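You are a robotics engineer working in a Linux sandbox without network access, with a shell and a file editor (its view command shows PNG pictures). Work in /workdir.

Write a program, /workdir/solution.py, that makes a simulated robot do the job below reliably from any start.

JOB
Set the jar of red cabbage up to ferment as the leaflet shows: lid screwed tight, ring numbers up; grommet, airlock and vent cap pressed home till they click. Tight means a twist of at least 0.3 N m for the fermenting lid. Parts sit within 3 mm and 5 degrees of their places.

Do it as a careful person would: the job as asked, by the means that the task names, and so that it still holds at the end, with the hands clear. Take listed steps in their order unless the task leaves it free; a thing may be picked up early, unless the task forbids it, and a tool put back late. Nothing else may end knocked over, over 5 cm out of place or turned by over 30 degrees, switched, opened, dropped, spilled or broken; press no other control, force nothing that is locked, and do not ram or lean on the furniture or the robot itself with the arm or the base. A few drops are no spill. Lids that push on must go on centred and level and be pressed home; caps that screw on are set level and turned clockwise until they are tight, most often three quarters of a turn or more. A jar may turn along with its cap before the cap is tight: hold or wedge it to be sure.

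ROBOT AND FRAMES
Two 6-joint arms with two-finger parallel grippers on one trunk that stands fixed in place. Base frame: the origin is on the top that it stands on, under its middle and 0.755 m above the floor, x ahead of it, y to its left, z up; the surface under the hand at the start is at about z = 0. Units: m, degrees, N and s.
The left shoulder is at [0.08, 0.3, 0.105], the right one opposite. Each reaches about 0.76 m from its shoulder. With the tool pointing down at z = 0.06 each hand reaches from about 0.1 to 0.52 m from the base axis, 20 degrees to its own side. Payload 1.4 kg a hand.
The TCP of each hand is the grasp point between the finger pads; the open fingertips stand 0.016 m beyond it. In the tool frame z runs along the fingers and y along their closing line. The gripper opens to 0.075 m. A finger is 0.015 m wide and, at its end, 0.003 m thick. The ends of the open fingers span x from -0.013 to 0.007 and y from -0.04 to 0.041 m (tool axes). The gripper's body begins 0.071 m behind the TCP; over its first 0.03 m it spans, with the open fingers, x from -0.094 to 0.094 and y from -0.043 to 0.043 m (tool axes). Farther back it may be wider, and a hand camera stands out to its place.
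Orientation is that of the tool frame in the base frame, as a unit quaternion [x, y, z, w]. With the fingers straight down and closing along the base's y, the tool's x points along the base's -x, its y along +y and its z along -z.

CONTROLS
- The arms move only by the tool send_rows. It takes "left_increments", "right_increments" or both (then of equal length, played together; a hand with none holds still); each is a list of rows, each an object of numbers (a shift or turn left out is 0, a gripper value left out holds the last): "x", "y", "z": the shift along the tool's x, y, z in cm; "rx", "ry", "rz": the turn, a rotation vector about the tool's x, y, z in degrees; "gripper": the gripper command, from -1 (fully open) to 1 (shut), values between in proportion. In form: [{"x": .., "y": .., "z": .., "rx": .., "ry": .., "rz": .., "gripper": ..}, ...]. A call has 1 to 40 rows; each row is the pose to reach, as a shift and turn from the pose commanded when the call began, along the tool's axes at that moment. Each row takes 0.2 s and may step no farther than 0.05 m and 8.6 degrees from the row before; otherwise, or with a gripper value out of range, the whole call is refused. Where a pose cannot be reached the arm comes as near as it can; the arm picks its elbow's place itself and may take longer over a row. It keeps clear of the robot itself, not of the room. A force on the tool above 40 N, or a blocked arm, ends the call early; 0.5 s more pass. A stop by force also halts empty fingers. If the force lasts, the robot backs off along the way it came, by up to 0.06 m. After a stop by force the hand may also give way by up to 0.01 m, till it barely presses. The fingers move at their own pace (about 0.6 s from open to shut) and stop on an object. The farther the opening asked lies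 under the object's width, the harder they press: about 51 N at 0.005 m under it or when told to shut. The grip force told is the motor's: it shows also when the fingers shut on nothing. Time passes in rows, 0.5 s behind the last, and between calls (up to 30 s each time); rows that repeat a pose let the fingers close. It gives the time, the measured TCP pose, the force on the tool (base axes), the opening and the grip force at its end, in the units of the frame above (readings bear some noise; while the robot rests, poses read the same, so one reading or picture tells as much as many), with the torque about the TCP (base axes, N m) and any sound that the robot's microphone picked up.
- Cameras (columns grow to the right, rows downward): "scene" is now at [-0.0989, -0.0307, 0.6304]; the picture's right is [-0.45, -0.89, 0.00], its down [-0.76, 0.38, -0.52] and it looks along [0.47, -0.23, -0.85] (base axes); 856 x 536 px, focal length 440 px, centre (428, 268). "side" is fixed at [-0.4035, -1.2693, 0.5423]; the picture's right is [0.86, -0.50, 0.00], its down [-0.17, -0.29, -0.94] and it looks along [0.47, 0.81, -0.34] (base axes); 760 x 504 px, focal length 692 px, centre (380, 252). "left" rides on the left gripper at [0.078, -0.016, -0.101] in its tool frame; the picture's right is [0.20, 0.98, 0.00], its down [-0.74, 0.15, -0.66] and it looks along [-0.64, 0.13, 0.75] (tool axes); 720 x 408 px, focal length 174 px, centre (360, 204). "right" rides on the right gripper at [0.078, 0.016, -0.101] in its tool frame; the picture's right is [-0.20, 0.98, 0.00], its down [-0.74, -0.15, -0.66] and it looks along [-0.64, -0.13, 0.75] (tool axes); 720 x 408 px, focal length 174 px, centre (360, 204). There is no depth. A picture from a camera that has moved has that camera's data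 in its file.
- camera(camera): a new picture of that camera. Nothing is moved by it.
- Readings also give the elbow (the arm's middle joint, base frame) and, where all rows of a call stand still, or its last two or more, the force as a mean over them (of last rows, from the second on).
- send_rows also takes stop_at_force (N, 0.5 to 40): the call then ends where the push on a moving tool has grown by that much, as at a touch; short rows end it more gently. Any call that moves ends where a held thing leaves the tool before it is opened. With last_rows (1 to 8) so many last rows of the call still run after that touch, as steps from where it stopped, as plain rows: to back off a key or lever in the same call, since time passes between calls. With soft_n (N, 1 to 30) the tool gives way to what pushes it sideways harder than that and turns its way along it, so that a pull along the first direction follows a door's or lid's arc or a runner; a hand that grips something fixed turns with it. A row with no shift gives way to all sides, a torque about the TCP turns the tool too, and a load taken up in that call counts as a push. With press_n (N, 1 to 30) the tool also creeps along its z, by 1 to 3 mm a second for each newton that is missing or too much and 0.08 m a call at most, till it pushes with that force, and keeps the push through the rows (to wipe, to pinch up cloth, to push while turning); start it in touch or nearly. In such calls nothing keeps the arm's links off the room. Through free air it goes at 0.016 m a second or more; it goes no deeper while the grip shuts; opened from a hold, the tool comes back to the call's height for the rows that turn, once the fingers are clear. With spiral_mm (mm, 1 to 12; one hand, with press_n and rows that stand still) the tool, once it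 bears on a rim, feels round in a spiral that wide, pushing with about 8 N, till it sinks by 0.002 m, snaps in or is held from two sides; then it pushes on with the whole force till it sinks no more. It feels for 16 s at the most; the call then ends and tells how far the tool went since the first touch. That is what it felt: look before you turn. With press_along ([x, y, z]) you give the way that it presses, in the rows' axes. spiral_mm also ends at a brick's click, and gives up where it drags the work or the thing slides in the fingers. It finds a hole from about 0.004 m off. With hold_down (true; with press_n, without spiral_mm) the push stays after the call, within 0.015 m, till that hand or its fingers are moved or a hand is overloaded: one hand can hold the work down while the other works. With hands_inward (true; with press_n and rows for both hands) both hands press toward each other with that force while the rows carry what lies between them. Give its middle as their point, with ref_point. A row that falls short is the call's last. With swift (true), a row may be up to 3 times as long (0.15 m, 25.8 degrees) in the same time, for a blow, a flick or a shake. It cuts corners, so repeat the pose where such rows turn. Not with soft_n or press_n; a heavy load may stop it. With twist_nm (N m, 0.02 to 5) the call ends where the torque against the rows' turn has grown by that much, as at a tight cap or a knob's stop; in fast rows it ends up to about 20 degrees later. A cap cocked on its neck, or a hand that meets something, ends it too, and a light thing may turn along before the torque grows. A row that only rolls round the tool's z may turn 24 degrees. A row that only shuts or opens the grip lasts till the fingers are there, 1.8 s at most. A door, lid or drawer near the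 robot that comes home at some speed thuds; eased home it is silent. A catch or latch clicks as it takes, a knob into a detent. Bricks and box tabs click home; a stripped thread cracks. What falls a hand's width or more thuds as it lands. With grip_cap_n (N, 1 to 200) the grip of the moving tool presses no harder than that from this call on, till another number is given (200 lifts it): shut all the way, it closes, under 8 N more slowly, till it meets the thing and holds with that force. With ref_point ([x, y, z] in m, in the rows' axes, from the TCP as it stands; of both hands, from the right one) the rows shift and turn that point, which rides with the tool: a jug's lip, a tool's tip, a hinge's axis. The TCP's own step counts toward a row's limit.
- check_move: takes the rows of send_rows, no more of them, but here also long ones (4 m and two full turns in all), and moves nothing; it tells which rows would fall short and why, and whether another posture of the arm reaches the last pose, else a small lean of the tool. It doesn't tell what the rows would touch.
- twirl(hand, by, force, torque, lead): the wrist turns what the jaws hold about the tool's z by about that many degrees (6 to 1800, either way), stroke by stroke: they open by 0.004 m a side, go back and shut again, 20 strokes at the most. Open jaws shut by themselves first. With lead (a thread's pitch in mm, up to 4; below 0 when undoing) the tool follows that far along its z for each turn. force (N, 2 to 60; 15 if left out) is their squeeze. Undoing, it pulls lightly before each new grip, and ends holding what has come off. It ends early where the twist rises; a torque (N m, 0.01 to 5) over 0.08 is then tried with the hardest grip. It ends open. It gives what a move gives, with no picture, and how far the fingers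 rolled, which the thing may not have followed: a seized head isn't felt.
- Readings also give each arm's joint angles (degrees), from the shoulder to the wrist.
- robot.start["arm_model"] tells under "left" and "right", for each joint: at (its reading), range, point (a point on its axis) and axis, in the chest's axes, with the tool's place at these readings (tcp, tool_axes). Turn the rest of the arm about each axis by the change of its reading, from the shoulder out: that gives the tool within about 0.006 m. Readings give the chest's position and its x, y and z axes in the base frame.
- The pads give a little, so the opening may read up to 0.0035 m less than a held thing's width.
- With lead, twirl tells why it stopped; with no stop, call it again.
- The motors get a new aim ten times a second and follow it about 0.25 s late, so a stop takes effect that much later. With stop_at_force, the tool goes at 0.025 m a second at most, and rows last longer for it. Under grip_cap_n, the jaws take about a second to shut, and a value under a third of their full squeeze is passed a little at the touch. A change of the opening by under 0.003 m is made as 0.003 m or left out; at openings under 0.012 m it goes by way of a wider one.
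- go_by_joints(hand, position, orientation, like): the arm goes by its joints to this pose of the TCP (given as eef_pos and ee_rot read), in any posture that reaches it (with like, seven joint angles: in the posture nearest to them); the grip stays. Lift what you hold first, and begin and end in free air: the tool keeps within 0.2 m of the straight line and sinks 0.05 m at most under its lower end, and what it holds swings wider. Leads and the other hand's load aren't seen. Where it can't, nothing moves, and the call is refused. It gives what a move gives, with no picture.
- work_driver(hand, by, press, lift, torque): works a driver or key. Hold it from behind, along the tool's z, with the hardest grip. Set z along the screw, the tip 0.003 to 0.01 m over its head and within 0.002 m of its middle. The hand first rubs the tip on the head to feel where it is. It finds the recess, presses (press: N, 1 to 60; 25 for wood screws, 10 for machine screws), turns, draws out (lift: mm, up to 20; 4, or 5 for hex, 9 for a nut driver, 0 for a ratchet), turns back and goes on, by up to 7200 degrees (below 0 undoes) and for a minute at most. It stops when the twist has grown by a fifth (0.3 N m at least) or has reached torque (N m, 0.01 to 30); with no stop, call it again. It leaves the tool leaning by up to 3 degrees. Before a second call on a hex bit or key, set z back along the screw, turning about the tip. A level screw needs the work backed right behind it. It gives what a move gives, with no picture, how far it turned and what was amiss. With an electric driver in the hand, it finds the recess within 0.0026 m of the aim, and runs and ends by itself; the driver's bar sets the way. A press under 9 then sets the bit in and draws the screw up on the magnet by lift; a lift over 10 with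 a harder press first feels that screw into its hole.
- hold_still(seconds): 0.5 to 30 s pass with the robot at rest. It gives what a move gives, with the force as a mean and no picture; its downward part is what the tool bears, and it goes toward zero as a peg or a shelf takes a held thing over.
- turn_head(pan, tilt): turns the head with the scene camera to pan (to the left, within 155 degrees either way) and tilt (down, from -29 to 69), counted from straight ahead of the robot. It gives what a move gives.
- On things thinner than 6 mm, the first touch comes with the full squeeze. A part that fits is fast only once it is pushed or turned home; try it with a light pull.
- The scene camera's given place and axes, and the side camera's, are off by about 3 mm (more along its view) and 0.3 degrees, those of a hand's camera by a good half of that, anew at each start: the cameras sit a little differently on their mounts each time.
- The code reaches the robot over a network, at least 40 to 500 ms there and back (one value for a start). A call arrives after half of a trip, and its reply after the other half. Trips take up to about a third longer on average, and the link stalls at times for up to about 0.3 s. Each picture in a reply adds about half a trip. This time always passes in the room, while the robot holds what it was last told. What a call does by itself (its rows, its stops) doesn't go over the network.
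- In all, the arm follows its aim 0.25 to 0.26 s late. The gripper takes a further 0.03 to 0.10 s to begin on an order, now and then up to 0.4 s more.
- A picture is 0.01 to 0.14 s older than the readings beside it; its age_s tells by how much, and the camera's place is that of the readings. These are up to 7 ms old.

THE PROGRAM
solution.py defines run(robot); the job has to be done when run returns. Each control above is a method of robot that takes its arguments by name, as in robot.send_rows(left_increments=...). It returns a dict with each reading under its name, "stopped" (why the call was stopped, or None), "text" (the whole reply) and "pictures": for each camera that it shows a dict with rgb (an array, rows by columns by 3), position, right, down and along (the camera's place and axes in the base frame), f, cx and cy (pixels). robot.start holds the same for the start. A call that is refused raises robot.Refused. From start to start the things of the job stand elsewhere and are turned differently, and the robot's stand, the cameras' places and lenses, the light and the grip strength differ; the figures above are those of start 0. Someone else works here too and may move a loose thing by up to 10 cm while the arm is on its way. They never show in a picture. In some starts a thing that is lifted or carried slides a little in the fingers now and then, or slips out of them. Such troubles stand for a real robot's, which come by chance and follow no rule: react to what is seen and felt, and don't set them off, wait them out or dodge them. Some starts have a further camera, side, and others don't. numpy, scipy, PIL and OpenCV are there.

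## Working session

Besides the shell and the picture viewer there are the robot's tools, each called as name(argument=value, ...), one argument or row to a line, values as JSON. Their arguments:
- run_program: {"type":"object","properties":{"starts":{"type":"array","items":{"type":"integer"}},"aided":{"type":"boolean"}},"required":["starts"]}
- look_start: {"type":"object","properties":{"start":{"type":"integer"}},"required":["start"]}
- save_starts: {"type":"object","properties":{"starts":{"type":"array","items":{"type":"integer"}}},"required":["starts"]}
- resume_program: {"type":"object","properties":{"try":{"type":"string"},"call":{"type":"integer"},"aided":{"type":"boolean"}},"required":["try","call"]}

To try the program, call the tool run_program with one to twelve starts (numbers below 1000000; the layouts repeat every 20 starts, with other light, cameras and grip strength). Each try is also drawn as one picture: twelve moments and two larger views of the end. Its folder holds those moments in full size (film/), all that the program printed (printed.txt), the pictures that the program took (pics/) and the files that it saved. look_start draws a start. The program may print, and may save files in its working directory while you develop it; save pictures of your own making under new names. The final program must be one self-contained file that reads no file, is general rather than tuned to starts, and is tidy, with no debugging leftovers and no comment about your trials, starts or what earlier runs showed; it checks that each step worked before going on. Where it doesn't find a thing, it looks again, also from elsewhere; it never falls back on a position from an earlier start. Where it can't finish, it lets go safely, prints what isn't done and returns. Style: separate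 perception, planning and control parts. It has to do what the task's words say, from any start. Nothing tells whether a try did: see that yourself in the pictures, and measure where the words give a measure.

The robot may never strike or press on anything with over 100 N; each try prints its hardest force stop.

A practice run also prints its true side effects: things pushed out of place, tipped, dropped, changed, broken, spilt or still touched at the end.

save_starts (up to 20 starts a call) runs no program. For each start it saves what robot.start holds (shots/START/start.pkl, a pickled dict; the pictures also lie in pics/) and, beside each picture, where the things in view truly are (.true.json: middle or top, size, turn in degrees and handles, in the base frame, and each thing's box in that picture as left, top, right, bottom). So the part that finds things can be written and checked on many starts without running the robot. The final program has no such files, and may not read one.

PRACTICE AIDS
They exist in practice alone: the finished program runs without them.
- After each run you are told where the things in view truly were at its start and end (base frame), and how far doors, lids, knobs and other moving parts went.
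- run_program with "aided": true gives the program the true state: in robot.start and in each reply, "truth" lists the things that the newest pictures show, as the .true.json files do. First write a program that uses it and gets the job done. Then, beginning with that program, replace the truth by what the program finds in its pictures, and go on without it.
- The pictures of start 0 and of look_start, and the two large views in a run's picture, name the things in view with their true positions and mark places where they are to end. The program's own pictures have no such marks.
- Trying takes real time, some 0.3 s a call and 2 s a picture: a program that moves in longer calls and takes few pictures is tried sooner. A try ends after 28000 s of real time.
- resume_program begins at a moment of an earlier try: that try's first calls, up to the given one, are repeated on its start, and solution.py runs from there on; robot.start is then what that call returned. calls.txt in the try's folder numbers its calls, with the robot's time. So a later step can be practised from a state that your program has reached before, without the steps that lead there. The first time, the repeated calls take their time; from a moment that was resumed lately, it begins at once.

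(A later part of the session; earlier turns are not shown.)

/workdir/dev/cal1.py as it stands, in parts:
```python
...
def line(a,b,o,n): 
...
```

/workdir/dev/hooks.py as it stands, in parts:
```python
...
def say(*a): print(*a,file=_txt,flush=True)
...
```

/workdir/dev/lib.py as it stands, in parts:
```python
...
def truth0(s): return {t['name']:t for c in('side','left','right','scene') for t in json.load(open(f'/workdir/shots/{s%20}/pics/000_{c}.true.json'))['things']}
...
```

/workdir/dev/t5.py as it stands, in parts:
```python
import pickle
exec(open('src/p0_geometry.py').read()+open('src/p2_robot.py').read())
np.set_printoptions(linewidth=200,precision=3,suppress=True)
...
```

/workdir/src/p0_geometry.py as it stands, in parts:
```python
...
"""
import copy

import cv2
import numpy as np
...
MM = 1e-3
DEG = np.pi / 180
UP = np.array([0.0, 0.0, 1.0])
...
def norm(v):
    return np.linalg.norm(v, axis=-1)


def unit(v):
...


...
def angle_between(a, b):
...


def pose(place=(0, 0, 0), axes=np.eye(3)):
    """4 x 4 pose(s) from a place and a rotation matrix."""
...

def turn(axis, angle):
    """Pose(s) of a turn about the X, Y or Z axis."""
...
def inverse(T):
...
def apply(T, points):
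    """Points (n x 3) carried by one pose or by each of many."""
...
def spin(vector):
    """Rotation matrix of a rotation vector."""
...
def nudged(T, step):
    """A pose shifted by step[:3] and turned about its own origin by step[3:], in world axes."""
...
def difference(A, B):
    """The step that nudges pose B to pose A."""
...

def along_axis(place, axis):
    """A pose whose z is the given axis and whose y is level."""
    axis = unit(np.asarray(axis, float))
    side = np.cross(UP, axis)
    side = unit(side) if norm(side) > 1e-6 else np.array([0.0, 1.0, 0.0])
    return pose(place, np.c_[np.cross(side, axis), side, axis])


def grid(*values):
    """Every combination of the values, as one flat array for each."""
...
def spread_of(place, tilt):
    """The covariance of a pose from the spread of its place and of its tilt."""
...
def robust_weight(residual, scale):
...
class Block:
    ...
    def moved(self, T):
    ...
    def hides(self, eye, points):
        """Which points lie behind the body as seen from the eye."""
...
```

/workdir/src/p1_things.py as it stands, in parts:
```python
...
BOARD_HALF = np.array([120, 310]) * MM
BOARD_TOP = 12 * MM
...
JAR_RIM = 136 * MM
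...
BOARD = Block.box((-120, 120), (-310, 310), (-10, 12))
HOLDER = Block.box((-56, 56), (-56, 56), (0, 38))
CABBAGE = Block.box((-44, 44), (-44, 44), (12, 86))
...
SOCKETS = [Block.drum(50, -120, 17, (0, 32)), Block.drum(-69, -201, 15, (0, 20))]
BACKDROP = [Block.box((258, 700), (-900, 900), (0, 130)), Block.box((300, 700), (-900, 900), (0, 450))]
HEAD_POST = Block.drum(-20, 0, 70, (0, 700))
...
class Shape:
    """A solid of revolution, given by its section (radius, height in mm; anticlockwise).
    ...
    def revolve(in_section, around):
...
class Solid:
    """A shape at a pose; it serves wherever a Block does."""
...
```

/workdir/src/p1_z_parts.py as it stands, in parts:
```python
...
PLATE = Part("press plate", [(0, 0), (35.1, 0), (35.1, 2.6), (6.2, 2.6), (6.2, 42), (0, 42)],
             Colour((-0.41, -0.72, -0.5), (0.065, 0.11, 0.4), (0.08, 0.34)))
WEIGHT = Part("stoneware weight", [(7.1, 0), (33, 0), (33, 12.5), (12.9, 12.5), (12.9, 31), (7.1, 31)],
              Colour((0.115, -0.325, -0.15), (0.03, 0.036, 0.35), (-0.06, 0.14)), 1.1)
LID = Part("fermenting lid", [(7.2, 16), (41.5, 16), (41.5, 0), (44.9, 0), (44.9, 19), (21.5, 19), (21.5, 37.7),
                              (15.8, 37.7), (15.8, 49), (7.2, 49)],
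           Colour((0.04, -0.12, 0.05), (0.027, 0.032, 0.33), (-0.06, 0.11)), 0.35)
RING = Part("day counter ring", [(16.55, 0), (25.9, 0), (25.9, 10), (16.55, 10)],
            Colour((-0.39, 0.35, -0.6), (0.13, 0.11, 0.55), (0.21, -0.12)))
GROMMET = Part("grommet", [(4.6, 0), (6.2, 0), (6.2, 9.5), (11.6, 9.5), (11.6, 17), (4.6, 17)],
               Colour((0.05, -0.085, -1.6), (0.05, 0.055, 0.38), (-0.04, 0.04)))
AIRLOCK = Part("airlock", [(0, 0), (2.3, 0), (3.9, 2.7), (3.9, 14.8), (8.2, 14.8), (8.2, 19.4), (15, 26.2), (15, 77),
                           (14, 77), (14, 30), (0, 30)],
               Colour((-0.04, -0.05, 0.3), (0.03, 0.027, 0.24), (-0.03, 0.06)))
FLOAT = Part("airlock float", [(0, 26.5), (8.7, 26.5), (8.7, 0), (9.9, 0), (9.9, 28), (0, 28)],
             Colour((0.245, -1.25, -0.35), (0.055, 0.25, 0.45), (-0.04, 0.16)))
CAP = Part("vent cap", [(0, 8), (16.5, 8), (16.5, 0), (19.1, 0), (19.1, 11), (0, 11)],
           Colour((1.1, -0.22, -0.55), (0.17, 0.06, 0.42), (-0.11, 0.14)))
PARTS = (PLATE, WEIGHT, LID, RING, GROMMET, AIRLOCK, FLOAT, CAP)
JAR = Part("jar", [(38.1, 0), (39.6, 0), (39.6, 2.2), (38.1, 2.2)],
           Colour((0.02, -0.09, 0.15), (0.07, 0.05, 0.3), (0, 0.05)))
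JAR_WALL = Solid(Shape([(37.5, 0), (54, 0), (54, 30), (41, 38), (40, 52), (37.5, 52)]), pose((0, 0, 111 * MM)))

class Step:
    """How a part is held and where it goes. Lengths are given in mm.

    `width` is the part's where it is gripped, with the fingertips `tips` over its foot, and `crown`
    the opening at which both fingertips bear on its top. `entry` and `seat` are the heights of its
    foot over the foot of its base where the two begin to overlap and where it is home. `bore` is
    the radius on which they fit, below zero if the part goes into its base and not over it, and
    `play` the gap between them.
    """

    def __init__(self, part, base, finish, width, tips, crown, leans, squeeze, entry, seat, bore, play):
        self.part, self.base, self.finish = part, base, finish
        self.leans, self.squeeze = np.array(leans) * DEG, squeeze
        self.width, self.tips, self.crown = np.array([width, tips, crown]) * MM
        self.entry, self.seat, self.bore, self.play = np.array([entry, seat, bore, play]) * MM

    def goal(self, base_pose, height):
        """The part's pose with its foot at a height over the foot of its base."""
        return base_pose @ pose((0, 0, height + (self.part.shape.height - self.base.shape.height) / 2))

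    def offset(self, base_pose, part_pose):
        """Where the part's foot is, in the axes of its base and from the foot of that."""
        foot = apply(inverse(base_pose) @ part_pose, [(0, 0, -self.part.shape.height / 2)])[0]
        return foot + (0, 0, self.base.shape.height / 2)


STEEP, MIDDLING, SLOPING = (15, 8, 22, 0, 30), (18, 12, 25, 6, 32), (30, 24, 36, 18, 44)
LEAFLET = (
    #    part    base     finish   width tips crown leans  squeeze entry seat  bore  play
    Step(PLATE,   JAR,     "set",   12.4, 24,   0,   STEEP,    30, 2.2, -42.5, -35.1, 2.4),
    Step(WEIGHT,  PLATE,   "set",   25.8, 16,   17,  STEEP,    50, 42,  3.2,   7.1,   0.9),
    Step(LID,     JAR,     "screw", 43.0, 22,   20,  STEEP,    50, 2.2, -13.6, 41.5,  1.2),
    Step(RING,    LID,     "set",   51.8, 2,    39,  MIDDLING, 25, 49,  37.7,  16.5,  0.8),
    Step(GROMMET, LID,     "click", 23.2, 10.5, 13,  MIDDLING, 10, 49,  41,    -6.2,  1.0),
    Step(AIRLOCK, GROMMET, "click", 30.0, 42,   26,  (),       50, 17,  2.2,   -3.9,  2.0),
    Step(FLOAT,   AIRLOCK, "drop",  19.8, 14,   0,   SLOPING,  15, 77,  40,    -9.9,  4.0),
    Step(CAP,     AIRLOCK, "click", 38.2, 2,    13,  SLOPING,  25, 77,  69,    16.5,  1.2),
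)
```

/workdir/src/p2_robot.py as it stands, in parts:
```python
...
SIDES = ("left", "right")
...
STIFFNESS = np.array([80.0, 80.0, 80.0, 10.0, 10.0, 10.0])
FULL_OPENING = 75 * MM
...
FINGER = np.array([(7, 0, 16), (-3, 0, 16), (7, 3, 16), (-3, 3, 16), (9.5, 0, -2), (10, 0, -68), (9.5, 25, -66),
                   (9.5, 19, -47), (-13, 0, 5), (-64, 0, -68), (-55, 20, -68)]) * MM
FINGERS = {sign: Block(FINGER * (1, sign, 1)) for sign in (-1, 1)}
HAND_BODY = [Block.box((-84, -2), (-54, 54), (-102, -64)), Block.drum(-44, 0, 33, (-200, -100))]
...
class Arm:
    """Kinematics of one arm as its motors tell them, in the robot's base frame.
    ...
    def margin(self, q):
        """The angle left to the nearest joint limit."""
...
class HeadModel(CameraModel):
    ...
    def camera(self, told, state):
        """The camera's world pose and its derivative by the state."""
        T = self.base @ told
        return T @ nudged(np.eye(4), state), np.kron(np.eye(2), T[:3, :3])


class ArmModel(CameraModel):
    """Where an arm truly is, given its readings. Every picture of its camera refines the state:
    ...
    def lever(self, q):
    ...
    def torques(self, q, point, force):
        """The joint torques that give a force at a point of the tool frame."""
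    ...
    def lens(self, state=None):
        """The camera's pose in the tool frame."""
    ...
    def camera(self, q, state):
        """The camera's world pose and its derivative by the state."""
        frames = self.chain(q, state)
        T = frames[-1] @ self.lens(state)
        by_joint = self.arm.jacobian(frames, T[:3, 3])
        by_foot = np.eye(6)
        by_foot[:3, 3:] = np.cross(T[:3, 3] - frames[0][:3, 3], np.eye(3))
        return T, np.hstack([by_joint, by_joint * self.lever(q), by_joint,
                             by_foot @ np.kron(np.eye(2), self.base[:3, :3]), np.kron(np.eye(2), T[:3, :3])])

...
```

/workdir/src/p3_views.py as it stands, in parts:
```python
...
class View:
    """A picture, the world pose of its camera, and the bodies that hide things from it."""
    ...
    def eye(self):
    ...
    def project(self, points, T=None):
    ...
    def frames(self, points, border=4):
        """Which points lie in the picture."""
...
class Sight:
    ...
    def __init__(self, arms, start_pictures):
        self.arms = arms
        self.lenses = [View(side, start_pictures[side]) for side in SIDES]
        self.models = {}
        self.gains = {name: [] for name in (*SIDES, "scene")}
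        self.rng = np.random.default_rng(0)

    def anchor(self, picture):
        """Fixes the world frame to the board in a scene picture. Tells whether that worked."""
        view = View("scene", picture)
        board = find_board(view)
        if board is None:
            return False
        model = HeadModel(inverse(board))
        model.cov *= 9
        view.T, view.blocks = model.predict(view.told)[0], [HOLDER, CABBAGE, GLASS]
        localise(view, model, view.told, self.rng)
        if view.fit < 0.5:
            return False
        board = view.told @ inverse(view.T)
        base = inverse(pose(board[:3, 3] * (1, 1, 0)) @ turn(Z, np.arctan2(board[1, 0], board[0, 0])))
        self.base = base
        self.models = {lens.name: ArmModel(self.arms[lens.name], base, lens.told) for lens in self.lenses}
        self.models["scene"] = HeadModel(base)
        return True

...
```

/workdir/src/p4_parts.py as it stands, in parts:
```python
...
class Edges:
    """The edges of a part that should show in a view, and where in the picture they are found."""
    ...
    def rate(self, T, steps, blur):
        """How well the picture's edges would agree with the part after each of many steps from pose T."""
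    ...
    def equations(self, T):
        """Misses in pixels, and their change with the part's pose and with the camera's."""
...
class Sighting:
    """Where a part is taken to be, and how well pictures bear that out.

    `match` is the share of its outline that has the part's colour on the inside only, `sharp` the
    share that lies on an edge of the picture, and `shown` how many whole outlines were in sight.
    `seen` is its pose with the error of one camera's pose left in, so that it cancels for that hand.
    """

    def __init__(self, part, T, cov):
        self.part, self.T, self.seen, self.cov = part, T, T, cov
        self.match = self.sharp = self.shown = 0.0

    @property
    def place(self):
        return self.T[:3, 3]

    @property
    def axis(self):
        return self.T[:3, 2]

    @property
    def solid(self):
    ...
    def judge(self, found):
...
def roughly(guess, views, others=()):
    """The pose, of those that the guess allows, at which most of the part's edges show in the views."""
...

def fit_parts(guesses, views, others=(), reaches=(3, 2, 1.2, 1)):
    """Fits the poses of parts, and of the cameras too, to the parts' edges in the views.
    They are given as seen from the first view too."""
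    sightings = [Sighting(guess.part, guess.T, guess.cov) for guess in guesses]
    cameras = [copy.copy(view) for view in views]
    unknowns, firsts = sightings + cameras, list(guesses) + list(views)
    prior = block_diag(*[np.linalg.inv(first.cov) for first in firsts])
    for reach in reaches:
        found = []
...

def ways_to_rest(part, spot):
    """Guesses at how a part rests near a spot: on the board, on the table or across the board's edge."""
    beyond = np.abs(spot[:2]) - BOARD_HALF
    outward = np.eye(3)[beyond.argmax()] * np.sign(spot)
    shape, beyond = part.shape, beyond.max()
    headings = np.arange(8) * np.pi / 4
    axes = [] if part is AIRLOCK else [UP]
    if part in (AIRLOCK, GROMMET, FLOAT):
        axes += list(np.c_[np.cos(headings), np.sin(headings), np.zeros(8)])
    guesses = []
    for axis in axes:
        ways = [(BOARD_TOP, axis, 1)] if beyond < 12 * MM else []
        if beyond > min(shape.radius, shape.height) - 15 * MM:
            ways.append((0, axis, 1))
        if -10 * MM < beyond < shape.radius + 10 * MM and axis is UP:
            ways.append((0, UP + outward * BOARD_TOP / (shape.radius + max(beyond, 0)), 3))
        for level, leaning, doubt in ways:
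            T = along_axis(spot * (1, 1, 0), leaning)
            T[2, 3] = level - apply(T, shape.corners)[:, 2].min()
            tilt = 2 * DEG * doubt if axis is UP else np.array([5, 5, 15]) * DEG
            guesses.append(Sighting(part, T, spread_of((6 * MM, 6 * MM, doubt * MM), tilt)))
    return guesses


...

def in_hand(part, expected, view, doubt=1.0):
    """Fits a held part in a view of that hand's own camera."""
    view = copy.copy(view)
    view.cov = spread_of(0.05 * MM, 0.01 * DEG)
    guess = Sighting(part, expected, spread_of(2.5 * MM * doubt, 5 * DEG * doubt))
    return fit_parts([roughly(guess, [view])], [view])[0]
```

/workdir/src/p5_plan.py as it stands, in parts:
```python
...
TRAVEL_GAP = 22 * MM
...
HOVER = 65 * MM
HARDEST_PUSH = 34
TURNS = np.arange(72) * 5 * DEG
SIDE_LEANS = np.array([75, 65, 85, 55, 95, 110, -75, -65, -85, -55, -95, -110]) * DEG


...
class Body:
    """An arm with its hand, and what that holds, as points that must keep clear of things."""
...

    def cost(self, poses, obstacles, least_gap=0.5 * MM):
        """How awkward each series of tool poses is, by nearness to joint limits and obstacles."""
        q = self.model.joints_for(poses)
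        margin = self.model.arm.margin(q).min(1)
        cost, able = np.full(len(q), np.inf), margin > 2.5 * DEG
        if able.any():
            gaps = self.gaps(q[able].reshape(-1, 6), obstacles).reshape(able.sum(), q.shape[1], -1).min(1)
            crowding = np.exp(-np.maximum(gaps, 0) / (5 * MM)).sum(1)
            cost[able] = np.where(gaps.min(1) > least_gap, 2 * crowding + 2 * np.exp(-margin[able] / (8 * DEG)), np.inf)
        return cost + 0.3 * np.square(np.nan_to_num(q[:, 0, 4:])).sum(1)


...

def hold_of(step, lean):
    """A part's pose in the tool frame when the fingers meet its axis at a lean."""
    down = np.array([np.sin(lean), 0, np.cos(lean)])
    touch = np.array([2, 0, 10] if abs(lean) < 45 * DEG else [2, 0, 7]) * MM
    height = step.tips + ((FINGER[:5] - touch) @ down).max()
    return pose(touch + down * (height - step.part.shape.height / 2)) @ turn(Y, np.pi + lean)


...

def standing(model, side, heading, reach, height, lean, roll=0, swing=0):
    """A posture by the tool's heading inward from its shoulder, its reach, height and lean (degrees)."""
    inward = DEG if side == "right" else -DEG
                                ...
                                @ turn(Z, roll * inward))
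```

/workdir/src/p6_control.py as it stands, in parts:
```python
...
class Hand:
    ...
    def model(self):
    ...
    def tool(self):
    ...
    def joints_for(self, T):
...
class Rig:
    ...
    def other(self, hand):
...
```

```bash
cd /workdir && python3 - <<'E'
import re
def sub(f,a,b,n=1):
    s=open(f).read(); assert s.count(a)>=1,(f,a); open(f,'w').write(s.replace(a,b) if n==0 else s.replace(a,b,n))
# geometry
sub('src/p0_geometry.py','''def along_axis(place, axis):''','''def carried(lever):
    """The matrix that turns a step of a body into the step of a frame that rides on it, a lever away."""
    rates = np.eye(6)
    rates[:3, 3:] = np.cross(lever, np.eye(3))
    return rates


def along_axis(place, axis):''')
sub('src/p2_robot.py','''        by_foot = np.eye(6)
        by_foot[:3, 3:] = np.cross(T[:3, 3] - frames[0][:3, 3], np.eye(3))
        return T, np.hstack([by_joint, by_joint * self.lever(q), by_joint,
                             by_foot @ np.kron(np.eye(2), self.base[:3, :3]), np.kron(np.eye(2), T[:3, :3])])''',
'''        by_foot = carried(T[:3, 3] - frames[0][:3, 3]) @ in_axes_of(self.base)
        return T, np.hstack([by_joint, by_joint * self.lever(q), by_joint, by_foot, in_axes_of(T)])''')
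sub('src/p2_robot.py','np.kron(np.eye(2), T[:3, :3])','in_axes_of(T)',0)
sub('src/p0_geometry.py','''def along_axis(place, axis):''','''def in_axes_of(T):
    """The matrix that turns a step along a pose's own axes into one along the world's."""
    return np.kron(np.eye(2), T[:3, :3])


def along_axis(place, axis):''')
sub('src/p2_robot.py','''FINGERS = {sign''','''FINGERTIP = FINGER[[0, 1, 4, 8]]
FINGERS = {sign''')
sub('src/p3_views.py','self.lenses = [View(side, start_pictures[side]) for side in SIDES]','self.lenses = {side: View(side, start_pictures[side]) for side in SIDES}')
sub('src/p3_views.py','self.models = {lens.name: ArmModel(self.arms[lens.name], base, lens.told) for lens in self.lenses}','self.models = {side: ArmModel(self.arms[side], base, self.lenses[side].told) for side in SIDES}')
sub('src/p3_views.py','''        self.models = {}
''','''        self.base, self.models = None, {}
''')
# parts
s=open('src/p1_z_parts.py').read()
s=s[:s.index('class Step:')]+'''class Step:
    """How a part is held and where it goes. Lengths are given in mm.

    `width` is the part's where it is gripped, with the fingertips one of the heights `tips` over its
    foot, and `crown` the opening at which both fingertips bear on its top. `entry` and `seat` are the
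    heights of its foot over the foot of its base where the two begin to overlap and where it is home.
    `bore` is the radius on which they fit, below zero if the part goes into its base and not over
    it, and `play` the gap between them.
    """

    def __init__(self, part, base, finish, width, tips, crown, leans, squeeze, entry, seat, bore, play):
        self.part, self.base, self.finish = part, base, finish
        self.tips, self.leans, self.squeeze = np.array(tips) * MM, np.array(leans) * DEG, squeeze
        self.width, self.crown, self.entry, self.seat = np.array([width, crown, entry, seat]) * MM
        self.bore, self.play = bore * MM, play * MM

    def goal(self, base_pose, height):
        """The part's pose with its foot at a height over the foot of its base."""
        return base_pose @ pose((0, 0, height + (self.part.shape.height - self.base.shape.height) / 2))

    def offset(self, base_pose, part_pose):
        """Where the part's foot is, in the axes of its base and from the foot of that."""
        foot = apply(inverse(base_pose) @ part_pose, [(0, 0, -self.part.shape.height / 2)])[0]
        return foot + (0, 0, self.base.shape.height / 2)

    def engaged(self, base_pose, part_pose):
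        """Whether the part has gone into its base, or over it."""
        offset = self.offset(base_pose, part_pose)
        return (self.seat - 8 * MM < offset[Z] < self.entry - 3 * MM and norm(offset[:2]) < self.play + 4.5 * MM
                and angle_between(base_pose[:3, Z], part_pose[:3, Z]) < 20 * DEG)


STEEP, MIDDLING, SLOPING = (15, 8, 22, 0, 30), (18, 12, 25, 6, 32), (30, 24, 36, 18, 44)
SIDEWAYS = (75, 65, 85, 55, 95, 110, -75, -65, -85, -55, -95, -110)
LEAFLET = (
    #    part    base     finish   width tips          crown leans             squeeze entry seat  bore   play
    Step(PLATE,   JAR,     "loose", 12.4, [24],         0,  STEEP,               30, 2.2, -42.5, -35.1, 2.4),
    Step(WEIGHT,  PLATE,   "loose", 25.8, [16],         17, STEEP,               50, 42,  3.2,   7.1,   0.9),
    Step(LID,     JAR,     "screw", 43.0, [22],         20, STEEP,               50, 2.2, -13.6, 41.5,  1.2),
    Step(RING,    LID,     "set",   51.8, [2],          39, MIDDLING,            25, 49,  37.7,  16.5,  0.8),
    Step(GROMMET, LID,     "click", 23.2, [10.5],       13, MIDDLING + SIDEWAYS, 10, 49,  41,    -6.2,  1.0),
    Step(AIRLOCK, GROMMET, "click", 30.0, [42, 54, 32], 26, SIDEWAYS,            50, 17,  2.2,   -3.9,  2.0),
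    Step(FLOAT,   AIRLOCK, "drop",  19.8, [16],         0,  SLOPING + SIDEWAYS,  15, 77,  33.5,  -9.9,  3.1),
    Step(CAP,     AIRLOCK, "click", 38.2, [2],          13, SLOPING,             25, 77,  69,    16.5,  1.2),
)
STEP_OF = {step.part: step for step in LEAFLET}


def home(part):
    """The pose at which a part is to end."""
    if part is JAR:
        return pose((0, 0, JAR_RIM))
    return STEP_OF[part].goal(home(STEP_OF[part].base), STEP_OF[part].seat)
'''
s=s.replace('PARTS = (PLATE, WEIGHT, LID, RING, GROMMET, AIRLOCK, FLOAT, CAP)\n','PARTS = (PLATE, RING, CAP, FLOAT, WEIGHT, LID, AIRLOCK, GROMMET)\nROLLERS = (GROMMET, AIRLOCK, FLOAT)\n')
open('src/p1_z_parts.py','w').write(s)

# perception
f='src/p4_parts.py'
sub(f,'''    `seen` is its pose with the error of one camera's pose left in, so that it cancels for that hand.
    """

    def __init__(self, part, T, cov):
        self.part, self.T, self.seen, self.cov = part, T, T, cov
        self.match = self.sharp = self.shown = 0.0
''','''    `seen` is its pose with the error of one camera's pose left in, so that it cancels for that hand.
    For a part that is `held`, `cov` is the doubt of how it lies in that hand.
    """

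    def __init__(self, part, T, cov, held=False):
        self.part, self.T, self.seen, self.cov, self.held = part, T, T, cov, held
        self.match = self.sharp = self.shown = self.surprise = 0.0
''')
s=open(f).read()
a,b=s.index('def fit_parts('),s.index('def ways_to_rest(')
s=s[:a]+'''def fit_parts(guesses, views, others=(), reaches=(3, 2, 1.2, 1), starts=()):
    """Fits the poses of parts, and of the cameras too, to the parts' edges in the views. It begins at
    the guesses and the views' poses, or at the starts. The first part may ride with the first camera."""
    sightings = [Sighting(guess.part, guess.T, guess.cov) for guess in guesses]
    cameras = [copy.copy(view) for view in views]
    unknowns, firsts = sightings + cameras, list(guesses) + list(views)
    for unknown, T in zip(unknowns, starts):
        unknown.T = T
    prior, links = block_diag(*[np.linalg.inv(first.cov) for first in firsts]), np.eye(6 * len(firsts))
    if guesses[0].held:
        links[:6, 6 * len(guesses):6 * len(guesses) + 6] = -carried(guesses[0].place - views[0].eye)

    def strays():
        aims = [first.T for first in firsts]
        if guesses[0].held:
            aims[0] = cameras[0].T @ inverse(views[0].T) @ aims[0]
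        return np.concatenate([difference(aim, now.T) for aim, now in zip(aims, unknowns)])

    for reach in reaches:
        found = []
        for i, sighting in enumerate(sightings):
            rest = [other.solid for other in sightings if other is not sighting] + list(others)
            for j, camera in enumerate(cameras, len(sightings)):
                edges = Edges(sighting.part, sighting.T, camera, rest, reach * MM)
                if edges.shown > 0.08:
                    found.append((sighting, edges, np.r_[6 * i:6 * i + 6, 6 * j:6 * j + 6]))
        for _ in range(3):
            information, pull = links.T @ prior @ links, links.T @ prior @ strays()
            for sighting, edges, index in found:
                misses, rows = edges.equations(sighting.T)
                weight = edges.trust * robust_weight(misses, 0.6 * edges.reach) / (0.4 * edges.reach) ** 2
                information[np.ix_(index, index)] += rows.T @ (rows * weight[:, None])
                pull[index] += rows.T @ (weight * misses)
            for unknown, step in zip(unknowns, np.linalg.solve(information, pull).reshape(-1, 6)):
                unknown.T = nudged(unknown.T, step)
    cov = np.linalg.inv(information)
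    for i, sighting in enumerate(sightings):
        sighting.judge([edges for owner, edges, _ in found if owner is sighting])
        sighting.cov, sighting.surprise = cov[6 * i:6 * i + 6, 6 * i:6 * i + 6], strays() @ prior @ strays()
        sighting.seen = views[0].T @ inverse(cameras[0].T) @ sighting.T
    return sightings


def aligned(view, marks, others):
    """The view, shifted across its line of sight to where the most edges of some landmarks show."""
    shifts = np.transpose(grid(*[np.arange(-7, 7.1, 0.5) * MM] * 2))
    steps = np.c_[shifts @ along_axis(view.eye, marks[-1].place - view.eye)[:3, :2].T, np.zeros((len(shifts), 3))]
    score, shown = 0, 1e-9
    for mark in marks:
        edges = Edges(mark.part, mark.T, view, [other.solid for other in marks if other is not mark] + others, 9 * MM)
        if edges.shown > 0.08:
            score, shown = score + edges.rate(mark.T, steps, 0.6 * MM), shown + edges.shown
    view = copy.copy(view)
    view.T = nudged(view.T, -steps[(score / shown - 0.002 * np.square(norm(shifts) / (2 * MM))).argmax()])
    return view


def gauge(guess, marks, views, others):
    """Fits a part together with landmarks on the jar, which set the frame. The cameras may be off by
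    more than they think, and the part by more than its guess allows, so the fit is begun thrice."""
    def merit(sightings):
        weights = [mark.shown + 0.01 for mark in sightings[1:]]
        return (sightings[0].quality + np.average([mark.sharp for mark in sightings[1:]], weights=weights)
                - 0.002 * sightings[0].surprise)

    views = [copy.copy(view) for view in views]
    for view in views:
        view.cov = view.cov + spread_of(1.5 * MM, 0.15 * DEG)
    shifted = [aligned(view, marks, [guess.solid] + others) for view in views]
    start = shifted[0].T @ inverse(views[0].T) @ guess.T if guess.held else guess.T
    wide = Sighting(guess.part, guess.T, 9 * guess.cov, guess.held)
    rough = roughly(Sighting(guess.part, start, wide.cov), shifted, [mark.solid for mark in marks] + others)
    rest = [known.T for known in marks + shifted]
    tries = [fit_parts([first] + marks, views, others, reaches, starts) for first, reaches, starts in (
        (guess, (4, 3, 2, 1.2, 1), ()), (guess, (3, 2, 1.2, 1), [start] + rest), (wide, (3, 2, 1.2, 1), [rough.T] + rest))]
    say("    merits", np.array([merit(sightings) for sightings in tries]))  # DEV
    return tries[np.argmax([merit(sightings) - handicap for sightings, handicap in zip(tries, (0, 0, 0.06))])]


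'''+s[b:]
s=s[:s.index('\n\ndef in_hand(')]
s=s.replace('if part in (AIRLOCK, GROMMET, FLOAT):','if part in ROLLERS:')
open(f,'w').write(s)
E
tail -c 300 src/p4_parts.py
```

```text
, [view], others)], [view], others)[0]
    if alone.quality < 0.35 or norm(alone.place - known.place) > 8 * MM:
        return alone
    views = [view] + earlier
    both = fit_parts([Sighting(known.part, alone.T, guess.cov)], views, others)[0]
    return fit_parts([rested(both)], views, others)[0]
```

```bash
cd /workdir && echo >> src/p4_parts.py && python3 - <<'E'
f='src/p5_plan.py'
s=open(f).read()
s=s.replace('''SIDE_LEANS = np.array([75, 65, 85, 55, 95, 110, -75, -65, -85, -55, -95, -110]) * DEG
''','''WIDEST_LEAD = 27 * DEG
''')
a,b=s.index('def hold_of('),s.index('def standing(')
s=s[:a]+'''def hold_of(part, lean, tips):
    """A part's pose in the tool frame when the fingers meet its axis at a lean, with their tips at a
    height over its foot."""
    down = np.array([np.sin(lean), 0, np.cos(lean)])
    touch = np.array([2, 0, 10] if abs(lean) < 45 * DEG else [2, 0, 7]) * MM
    height = tips + ((FINGERTIP - touch) @ down).max()
    return pose(touch + down * (height - part.shape.height / 2)) @ turn(Y, np.pi + lean)


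def pinched(hold):
    """The nearest hold with the part's axis midway between the pads, where they force it to be."""
    axis = unit(hold[:3, Z] * (1, 0, 1))
    return pose(hold[:3, 3] * (1, 0, 1)) @ turn(Y, np.arctan2(axis[X], axis[Z]))


def working_holds(step):
    """Holds with which a part can be put in its place, each with its width between the fingers and a cost."""
    return [(hold_of(step.part, lean, tips), step.width, 0.15 * i + 0.6 * j)
            for i, lean in enumerate(step.leans) for j, tips in enumerate(step.tips)]


def carrying_holds(step):
    """Holds that may serve to carry a part to a better spot."""
    part, leans = step.part, np.arange(-120, 121, 12) * DEG
    holds = [(hold_of(part, lean, tips), step.width, 0) for lean in leans for tips in step.tips]
    if part in (GROMMET, FLOAT):
        holds += [(pose((2 * MM, 0, 10 * MM)) @ turn(X, angle), part.shape.height, 0.5) for angle in (-90 * DEG, 90 * DEG)]
    if part is RING:
        inner, outer = part.shape.section[:2, 0]
        holds += [(pose((0, sign * (inner + outer) / 2, 0)) @ hold_of(part, lean, step.tips[0]), outer - inner, 0.5)
                  for lean in leans[8:13] for sign in (-1, 1)]
    return holds


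def tool_for(part_pose, hold, like):
    """The tool pose that gives a held part a pose, turned about the part's axis to be most like another."""
    rest = inverse(part_pose) @ like @ hold
    return part_pose @ turn(Z, np.arctan2(rest[1, 0] - rest[0, 1], rest[0, 0] + rest[1, 1])) @ inverse(hold)


def backed(tool, distance):
    """Tool pose(s) lifted as straight up as can be without a shift along the fingers' closing line."""
    closing = tool[..., :3, Y]
    return pose(tool[..., :3, 3] + distance * unit(UP - closing * closing[..., 2:]), tool[..., :3, :3])


def way_out(body, tool, distance, obstacles):
    """The tool pose, upward or straight back, to which a hand best draws away from what is near, or None."""
    up = backed(tool, 1.0)[:3, 3] - tool[:3, 3]
    share, tilt = grid(np.linspace(0, 1, 5), np.array([0, 7, -7, 14, -14, 21]) * DEG)
    ways, gone = unit(up + share[:, None] * (-tool[:3, Z] - up)), np.linspace(0.25, 1, 4)
    tools = pose(tool[:3, 3] + ways[:, None] * gone[:, None] * distance, tool[:3, :3]) @ turn(Y, np.outer(tilt, gone))
    cost = body.cost(tools, obstacles, -8 * MM, 0.6 * DEG) + 3 * np.abs(tilt)
    return tools[cost.argmin(), -1] if np.isfinite(cost.min()) else None


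class Grasp:
    """Fingers round a resting part: of which hand, how the part lies between them, how wide it is
    there, the tool's pose and the opening."""

    def __init__(self, side, hold, width, tool=None, opening=None, cost=np.inf):
        self.side, self.hold, self.width, self.tool, self.opening, self.cost = side, hold, width, tool, opening, cost

    def resembles(self, other):
        return (self.side == other.side and norm(difference(self.hold, other.hold) / np.repeat([4 * MM, 15 * DEG], 3)) < 1
                and angle_between(self.tool[:3, Y], other.tool[:3, Y]) < 30 * DEG)


def cheapest(grasps):
    return sorted((grasp for grasp in grasps if np.isfinite(grasp.cost)), key=lambda grasp: grasp.cost)


def best_grasp(side, model, hold, width, solid, obstacles):
    """The least awkward turn about a resting part's axis from which to take it with a given hold."""
    tools = solid.T @ turn(Z, TURNS) @ inverse(hold)
    tools = tools[tools[:, Z, Z] < -0.6]
    options = [Grasp(side, hold, width)]
    for spare, surcharge in ((18 * MM, 0), (9 * MM, 0.7)) if len(tools) else ():
        opening = min(FULL_OPENING, width + spare)
        cost = Body(model, opening).cost(np.stack([backed(tools, d) for d in (0, 20 * MM, HOVER)], 1), obstacles + [solid])
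        cost = cost + surcharge + 4 * np.square(tools[:, Z, Y])
        options.append(Grasp(side, hold, width, tools[cost.argmin()], opening, cost.min()))
    return min(options, key=lambda grasp: grasp.cost)


def grasps_of(models, holds, solid, obstacles, shunned=()):
    """The ways to take a part with some holds, best first; those like the shunned ones count as worse."""
    grasps = []
    for side in SIDES:
        for hold, width, surcharge in holds:
            grasp = best_grasp(side, models[side], hold, width, solid, obstacles)
            if np.isfinite(grasp.cost):
                grasp.cost += surcharge + 2 * sum(grasp.resembles(other) for other in shunned)
                grasps.append(grasp)
    return cheapest(grasps)


def deepest(step, hold):
    """How far down the fingers take a part."""
    tips = apply(inverse(hold), FINGERTIP)[:, Z].min() + step.part.shape.height / 2
    return step.entry - (tips - 3 * MM) if step.finish == "drop" else step.seat


def clockwise_runs(able):
    """For each of the turns, how many of the next ones clockwise are possible."""
    runs = np.zeros(len(able))
    for _ in range(len(able)):
        runs = np.where(able, np.roll(runs, 1) + 1, 0)
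    return runs


def strength(model, tools, point):
    """How hard a point of the tool can push down from each pose: the joints have to be aimed ahead for that."""
    q = model.joints_for(tools)
    lead = model.torques(q, point, -UP) / STIFFNESS
    spare = np.where(lead > 0, model.arm.high - q, q - model.arm.low) - 2 * DEG
    return np.clip(np.nan_to_num((np.minimum(spare, WIDEST_LEAD) / (np.abs(lead) + 1e-9)).min(-1)), 0, HARDEST_PUSH)


def best_placing(model, step, hold, base_pose, obstacles):
    """The tool pose with which a held part is best brought home, and what that costs."""
    heights = (deepest(step, hold), step.entry + 14 * MM)
    tools = np.stack([step.goal(base_pose, h) @ turn(Z, TURNS) @ inverse(hold) for h in heights], 1)
    cost = Body(model, step.width + 8 * MM).cost(tools, obstacles, -0.5 * MM)
    if step.finish == "screw":
        runs = np.minimum(clockwise_runs(np.isfinite(cost)) * TURNS[1], 200 * DEG)
        cost = np.where(runs > 60 * DEG, 0.3 * cost + 200 * DEG - runs, np.inf)
    if step.part is AIRLOCK:
        cost += np.maximum(0, 26 - strength(model, tools[:, 0], hold[:3, 3])) / 5
    return tools[cost.argmin(), 0], cost.min()


def slanted(tool, foot, axis, low, angle, shift):
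    """A tool pose tilted about a point of the tool frame, so that one side dips along an axis,
    and shifted toward that side."""
    middle = apply(tool, [foot])[0]
    return pose(middle + shift * low, spin(angle * np.cross(axis, low))) @ pose(-middle) @ tool


def plan_pressing(models, step, part_pose, obstacles, shunned=()):
    """How both fingertips of a hand best bear on a part's top, or None."""
    options = []
    for side, lean in itertools.product(SIDES, np.array([10, 18, 26, 34, 42, 50, 58, -15, -30, -45]) * DEG):
        down = np.array([np.sin(lean), 0, np.cos(lean)])
        touch = FINGERTIP[(FINGERTIP @ down).argmax()]
        hold = pose(touch + down * step.part.shape.height / 2) @ turn(Y, np.pi + lean)
        tools = part_pose @ turn(Z, TURNS) @ inverse(hold)
        cost = Body(models[side], step.crown).cost(np.stack([tools, backed(tools, 20 * MM)], 1), obstacles)
        cost += abs(lean) + (HARDEST_PUSH - strength(models[side], tools, touch)) / 4
        options.append(Grasp(side, hold, step.crown, tools[cost.argmin()], step.crown, cost.min()))
        options[-1].cost += 2 * sum(options[-1].resembles(other) for other in shunned)
    return next(iter(cheapest(options)), None)


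def plan_transfer(models, step, part_pose, base_pose, obstacles, shunned=()):
    """The best grasp of a part after which it can be put in its place, or None."""
    grasps = grasps_of(models, working_holds(step), Solid(step.part.shape, part_pose), obstacles, shunned)
    for grasp in grasps:
        grasp.cost += best_placing(models[grasp.side], step, grasp.hold, base_pose, obstacles)[1]
    return next(iter(cheapest(grasps)), None)


def resting_places(part, obstacles):
    """Poses in which a part can rest on the roomiest spots of the board."""
    spots = np.transpose(grid(np.arange(-60, 61, 20), np.arange(-250, 251, 10), [BOARD_TOP / MM])) * MM
    gaps = np.min([obstacle.distance(spots + 10 * MM * UP) for obstacle in obstacles if obstacle is not BOARD], 0)
    gaps = np.minimum(np.minimum(gaps, 0.6 * (norm(spots[:, :2]) - 50 * MM)), 60 * MM) - 0.05 * norm(spots)
    axes = [] if part is AIRLOCK else [UP]
    if part in ROLLERS:
        axes += list(Shape.revolve((1, 0), TURNS[::6]))
    poses = []
    for _ in range(5):
        spot = spots[gaps.argmax()]
        gaps[norm(spots - spot) < 60 * MM] = -np.inf
        for axis in axes:
            T = along_axis(spot, axis)
            poses.append(pose(UP * (BOARD_TOP - apply(T, part.shape.corners)[:, Z].min())) @ T)
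    return poses


def plan_setting_down(models, step, held, base_pose, obstacles):
    """How a held part is best set down, given the grasp that holds it, or None. The cost includes
    that of taking it from there to its place."""
    solids = [Solid(step.part.shape, T) for T in resting_places(step.part, obstacles)]
    solids = [solid for solid in solids
              if min(obstacle.distance(solid.corners).min() for obstacle in obstacles if obstacle is not BOARD) > 12 * MM]
    ways = cheapest(best_grasp(held.side, models[held.side], held.hold, held.width, solid, obstacles) for solid in solids)[:8]
    for way in ways:
        onward = plan_transfer(models, step, way.tool @ way.hold, base_pose, obstacles)
        way.cost += onward.cost if onward else 30
    return next(iter(cheapest(ways)), None)


def plan_shifting(models, step, part_pose, base_pose, obstacles, shunned=()):
    """The best grasp with which a part can be carried to a better spot, or None."""
    grasps = grasps_of(models, carrying_holds(step), Solid(step.part.shape, part_pose), obstacles, shunned)
    for grasp in grasps[:8]:
        way = plan_setting_down(models, step, grasp, base_pose, obstacles)
        if way and way.cost < 30:
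            return grasp
    return None


def vantages(model, lens, points, line, elevation, hiding, obstacles, rng):
    """Postures, best first, from which a hand's camera sees some points well: from about an elevation
    and, if a level line is given, along that. The lens is any view of that camera."""
    body, middle = Body(model, FULL_OPENING), points.mean(0)

    def framing(q):
        cameras = model.tool(q) @ model.lens()
        at, ahead = lens.project(points, cameras), apply(inverse(cameras), [middle])[:, 0]
        framed = ((at > 25) & (at < lens.size - 25)).all((1, 2)) & (ahead[:, Z] > 0.05)
        rays = unit(cameras[:, :3, 3] - middle)
        worth = np.exp(-np.square((np.arcsin(rays[:, Z]) - elevation) / (22 * DEG))) / np.maximum(norm(ahead), 0.12)
        return worth * framed * (model.arm.margin(q) > 6 * DEG) * (1 if line is None else np.square(rays @ line))

    def best_of(q, count):
        q = q[np.isfinite(q).all(1)]
        worth = framing(q)
        tried = np.argsort(-worth * rng.uniform(size=len(q)))[:min(count, np.count_nonzero(worth))]
        free = tried[body.gaps(q[tried], obstacles).min(1) > TRAVEL_GAP] if len(tried) else tried
        free = free[np.argsort(-worth[free])[:40]]
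        for i in free:
            eye, blocks = (model.tool(q[i]) @ model.lens())[:3, 3], hiding + model.blocks(q[i], FULL_OPENING, False)
            worth[i] *= np.mean(~np.any([block.hides(eye, points) for block in blocks], 0)) ** 2
        return q[free[np.argsort(-worth[free])]]

    count = 10000
    around, up, distance = (rng.uniform(*span, count) for span in
                            ((-np.pi, np.pi), (elevation - 14 * DEG, elevation + 20 * DEG), (0.11, 0.3)))
    eyes = middle + distance[:, None] * Shape.revolve(np.c_[np.cos(up), np.sin(up)], around)
    q = rng.uniform(-1, 1, (count, 6)) * (0, 0, 0, 45, 60, 100) * DEG + (0, 0, 0, 55 * DEG, 0, 0)
    q[:, 0] = np.arctan2(*(apply(inverse(model.base), [middle])[0] - model.arm.foot)[1::-1])
    rough = best_of(model.joints_for(pose(eyes, (model.tool(q) @ model.lens())[:, :3, :3]) @ inverse(model.lens())), 700)
    near = np.repeat(rough[:6], 150, 0)
    return np.concatenate([best_of(near + rng.normal(size=near.shape) * 5 * DEG, 400)[:3], rough])


'''+s[b:]
s=s.replace('''    def cost(self, poses, obstacles, least_gap=0.5 * MM):''','''    def cost(self, poses, obstacles, least_gap=0.5 * MM, least_margin=2.5 * DEG):''').replace('margin > 2.5 * DEG\n','margin > least_margin\n')
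open(f,'w').write(s)
f='src/p0_geometry.py'
s=open(f).read().replace('import copy\n','import copy\nimport itertools\n'); open(f,'w').write(s)
E
cat > dev/t18.py <<'E'
from lib import *
def say(*a): pass
def true_pose(t,b):
    c=np.array(t['centre'])-b; tilt=t['tilt']*DEG
    if tilt>1: return along_axis(c,np.r_[np.sin(tilt)*np.array([np.cos(t['yaw']*DEG),np.sin(t['yaw']*DEG)])*SIGN,np.cos(tilt)])
    be=np.abs(c[:2])-BOARD_HALF; return along_axis(c,UP*np.cos(tilt)+np.eye(3)[be.argmax()]*np.sign(c)*np.sin(tilt))
SIGN=-1
def world(s):
    st=start(s); t=truth0(s); b=np.array(t['fermenting board']['centre'])*(1,1,0); base=pose(-b)
    models={h:ArmModel(Arm(st['arm_model'][h],np.array([0,0,.105])),base,View(h,st['pictures'][h]).told) for h in SIDES}
    return st,base,models,{p:true_pose(t[p.name],b) for p in PARTS if p.name in t}
def show(g,step): return '%s%4d c%.1f o%d'%(g.side[0],round(np.arctan2(-g.hold[0,2],-g.hold[2,2])/DEG),g.cost,(g.opening-g.width)*1e3+.5)+('' if g.width==step.width else ' w%d'%(g.width*1e3))
if __name__=='__main__':
  for s in map(int,sys.argv[1:]):
    st,base,models,loose=world(s); stack={JAR:home(JAR)}; line=f'{s:2d}'; t0=time.time()
    for step in LEAFLET:
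        T=loose.pop(step.part,None)
        obs=[BOARD,HOLDER,CABBAGE,JAR_WALL,*SOCKETS,*BACKDROP,HEAD_POST.moved(base)]+[Solid(p.shape,x) for p,x in (*loose.items(),*stack.items())]
        g=None if T is None else plan_transfer(models,step,T,stack[step.base],obs)
        line+=' %s:'%step.part.name.split()[-1][:2]
        if g: line+=show(g,step)
        else:
            t1=time.time(); g=plan_shifting(models,step,T,stack[step.base],obs)
            line+='[SHIFT %s'%(show(g,step) if g else 'NONE')
            if g: w=plan_setting_down(models,step,g,stack[step.base],obs); R=w.tool@w.hold; line+=' to %s %s c%.1f'%(np.round(R[:3,3]/MM),np.round(R[:3,2],1),w.cost)
            line+=' %.0fs]'%(time.time()-t1)
        stack[step.part]=home(step.part)
        if step.part in(GROMMET,CAP):
            g=plan_pressing(models,step,home(step.part),obs[:7+1]+[Solid(p.shape,x) for p,x in stack.items() if p not in (step.part,step.base)]); line+='(P '+(show(g,step)[:11]+' F%.0f'%strength(models[g.side],g.tool,apply(g.hold,[(0,0,step.part.shape.height/2)])[0]) if g else 'NONE')+')'
    print(line,'%.0fs'%(time.time()-t0),flush=True)
E
(python3 dev/t18.py 0 1 2 3 4 5 6 7 8 9 > /tmp/a.txt 2>&1 & python3 dev/t18.py 10 11 12 13 14 15 16 17 18 19 > /tmp/b.txt 2>&1; wait); cat /tmp/a.txt /tmp/b.txt
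```

```text
 0 pl:r  30 c2.3 o18 we:r   8 c4.4 o18 li:r  22 c3.4 o18 ri:r  25 c2.6 o18 gr:r  32 c5.4 o18(P r  34 c0.9  F34) ai:r -75 c3.6 o18 fl:r  30 c4.9 o18 ca:r  36 c3.8 o18(P r  50 c1.2  F34) 4s
 1 pl:r  22 c1.3 o18 we:l  22 c3.2 o18 li:r  30 c3.6 o18 ri:r  18 c2.9 o18 gr:r  25 c3.5 o18(P r  26 c0.9  F34) ai:r  95 c2.4 o18 fl:l  44 c2.9 o18 ca:r  30 c4.0 o18(P r  42 c1.0  F34) 4s
 2 pl:l  30 c2.1 o18 we:l  15 c2.8 o18 li:l  22 c4.2 o18 ri:r  25 c2.9 o18 gr:r  25 c4.0 o18(P l  34 c0.9  F34) ai:r  85 c2.3 o18 fl:l  36 c2.4 o18 ca:r  36 c3.1 o18(P l  42 c0.9  F34) 5s
 3 pl:r  22 c1.4 o18 we:l  22 c3.2 o18 li:r  30 c3.5 o18 ri:l  32 c3.2 o18 gr:r  32 c6.0 o18(P r  26 c0.9  F34) ai:r  65 c3.0 o18 fl:r  36 c2.4 o18 ca:r  36 c2.9 o18(P r  42 c1.0  F34) 4s
 4 pl:l  22 c1.4 o18 we:l  22 c3.5 o18 li:l  22 c3.8 o18 ri:r  25 c2.7 o18 gr:l  32 c3.7 o18(P l  34 c0.9  F34) ai:r  75 c6.2 o18 fl:r  44 c2.6 o18 ca:r  36 c2.9 o18(P l  42 c0.9  F34) 4s
 5 pl:r  22 c1.3 o18 we:l  22 c3.3 o18 li:r  30 c3.5 o18 ri:[SHIFT r  24 c4.3 o18 w9 to [-40. 200.  17.] [-0.  0.  1.] c5.1 9s] gr:r  25 c4.2 o18(P r  26 c0.9  F34) ai:r -65 c3.8 o18 fl:r  36 c2.6 o18 ca:r  30 c3.4 o18(P r  42 c1.0  F34) 14s
 6 pl:r  22 c1.7 o18 we:l  22 c3.3 o18 li:l  22 c3.8 o18 ri:l  32 c4.3 o18 gr:[SHIFT r-180 c3.1 o18 w17 to [-40. 200.  24.] [ 0.9 -0.5  0. ] c6.9 9s](P l  34 c0.9  F34) ai:r  65 c6.5 o18 fl:l  44 c2.6 o18 ca:r  36 c2.9 o18(P l  42 c0.9  F34) 13s
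 7 pl:r  22 c1.3 o18 we:l  30 c4.6 o18 li:r  30 c3.5 o18 ri:l  25 c6.6 o18 gr:l  32 c3.7 o18(P r  26 c0.9  F34) ai:r -65 c4.1 o18 fl:r  36 c2.5 o18 ca:r  44 c5.8 o18(P r  42 c1.0  F34) 5s
 8 pl:r  30 c2.6 o18 we:l  30 c4.0 o18 li:l  30 c3.9 o18 ri:r  32 c5.5 o18 gr:r  32 c6.2 o18(P r  26 c0.9  F34) ai:[SHIFT r-120 c2.4 o18 to [  20. -200.   27.] [ 0.  1. -0.] c4.5 27s] fl:l  44 c3.1 o18 ca:r  36 c2.8 o18(P r  42 c1.0  F34) 32s
 9 pl:l  22 c1.4 o18 we:l  22 c3.3 o18 li:l  30 c3.7 o18 ri:r  25 c3.1 o18 gr:r  32 c3.8 o18(P r  34 c0.9  F34) ai:r  65 c3.0 o18 fl:l  44 c2.5 o18 ca:r  44 c4.6 o18(P r  42 c0.9  F34) 5s
10 pl:r  22 c1.5 o18 we:l  22 c3.6 o18 li:l  22 c3.7 o18 ri:r  25 c3.0 o18 gr:r  25 c3.6 o18(P l  34 c0.9  F34) ai:[SHIFT r 120 c3.2 o18 to [-60. 140.  27.] [ 0.5  0.9 -0. ] c3.5 21s] fl:r  44 c2.4 o18 ca:l  36 c2.9 o18(P l  42 c0.9  F34) 26s
11 pl:r  22 c1.3 o18 we:l  22 c3.5 o18 li:r  30 c3.4 o18 ri:r  25 c2.7 o18 gr:r  25 c3.7 o18(P r  26 c0.9  F34) ai:r  85 c2.2 o18 fl:[SHIFT NONE 0s] ca:r  36 c2.1 o18(P l  42 c1.0  F34) 3s
12 pl:r  30 c2.0 o18 we:l  15 c2.7 o18 li:l  15 c3.4 o18 ri:l  25 c2.8 o18 gr:l  25 c4.8 o18(P l  26 c0.9  F34) ai:l -65 c3.9 o18 fl:r  85 c5.8 o18 ca:l  36 c2.9 o18(P l  42 c1.2  F33) 4s
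13 pl:r  22 c1.3 o18 we:l  22 c3.2 o18 li:r  22 c3.3 o18 ri:r  32 c3.1 o18 gr:r  25 c3.6 o18(P r  26 c0.9  F34) ai:r  75 c5.0 o9 fl:r  36 c2.4 o18 ca:r  36 c3.1 o18(P r  42 c1.0  F34) 4s
14 pl:l  15 c1.7 o18 we:l  15 c2.7 o18 li:l  15 c3.7 o18 ri:[SHIFT l  12 c3.6 o18 w9 to [ 40. 200.  17.] [-0. -0.  1.] c5.2 6s] gr:l  25 c3.4 o18(P l  26 c0.9  F34) ai:l  75 c3.1 o18 fl:l  36 c2.6 o18 ca:l  36 c3.2 o18(P l  42 c1.2  F33) 12s
15 pl:r  22 c1.3 o18 we:l  22 c3.3 o18 li:l  30 c3.9 o18 ri:r  32 c6.5 o18 gr:r  25 c3.7 o18(P r  26 c0.9  F34) ai:r  85 c2.1 o18 fl:r  36 c2.3 o18 ca:r  30 c3.7 o18(P r  42 c1.0  F34) 4s
16 pl:r  22 c1.5 o18 we:l  15 c2.8 o18 li:l  22 c3.5 o18 ri:r  25 c2.9 o18 gr:r  25 c4.8 o18(P l  34 c0.9  F34) ai:r  65 c2.9 o18 fl:r  85 c8.3 o18 ca:l  36 c2.9 o18(P l  42 c0.9  F34) 4s
17 pl:r  22 c1.5 o18 we:l  22 c3.9 o18 li:l  30 c3.7 o18 ri:r  25 c2.8 o18 gr:r  25 c4.0 o18(P r  34 c0.9  F34) ai:l -55 c6.6 o18 fl:r  44 c3.1 o18 ca:l  36 c2.9 o18(P r  42 c0.9  F34) 5s
18 pl:r  22 c1.4 o18 we:l  15 c2.9 o18 li:l  22 c4.1 o18 ri:r  25 c2.9 o18 gr:l  25 c3.9 o18(P l  34 c0.9  F34) ai:r  75 c2.2 o18 fl:l  44 c2.7 o18 ca:r  44 c3.0 o18(P l  42 c0.9  F34) 5s
19 pl:r  30 c1.8 o18 we:l  22 c3.5 o18 li:l  22 c3.8 o18 ri:r  25 c3.0 o18 gr:l  32 c4.4 o18(P l  34 c0.9  F34) ai:r -75 c3.8 o18 fl:r  36 c3.5 o18 ca:r  30 c2.9 o18(P l  42 c0.9  F34) 4s
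```

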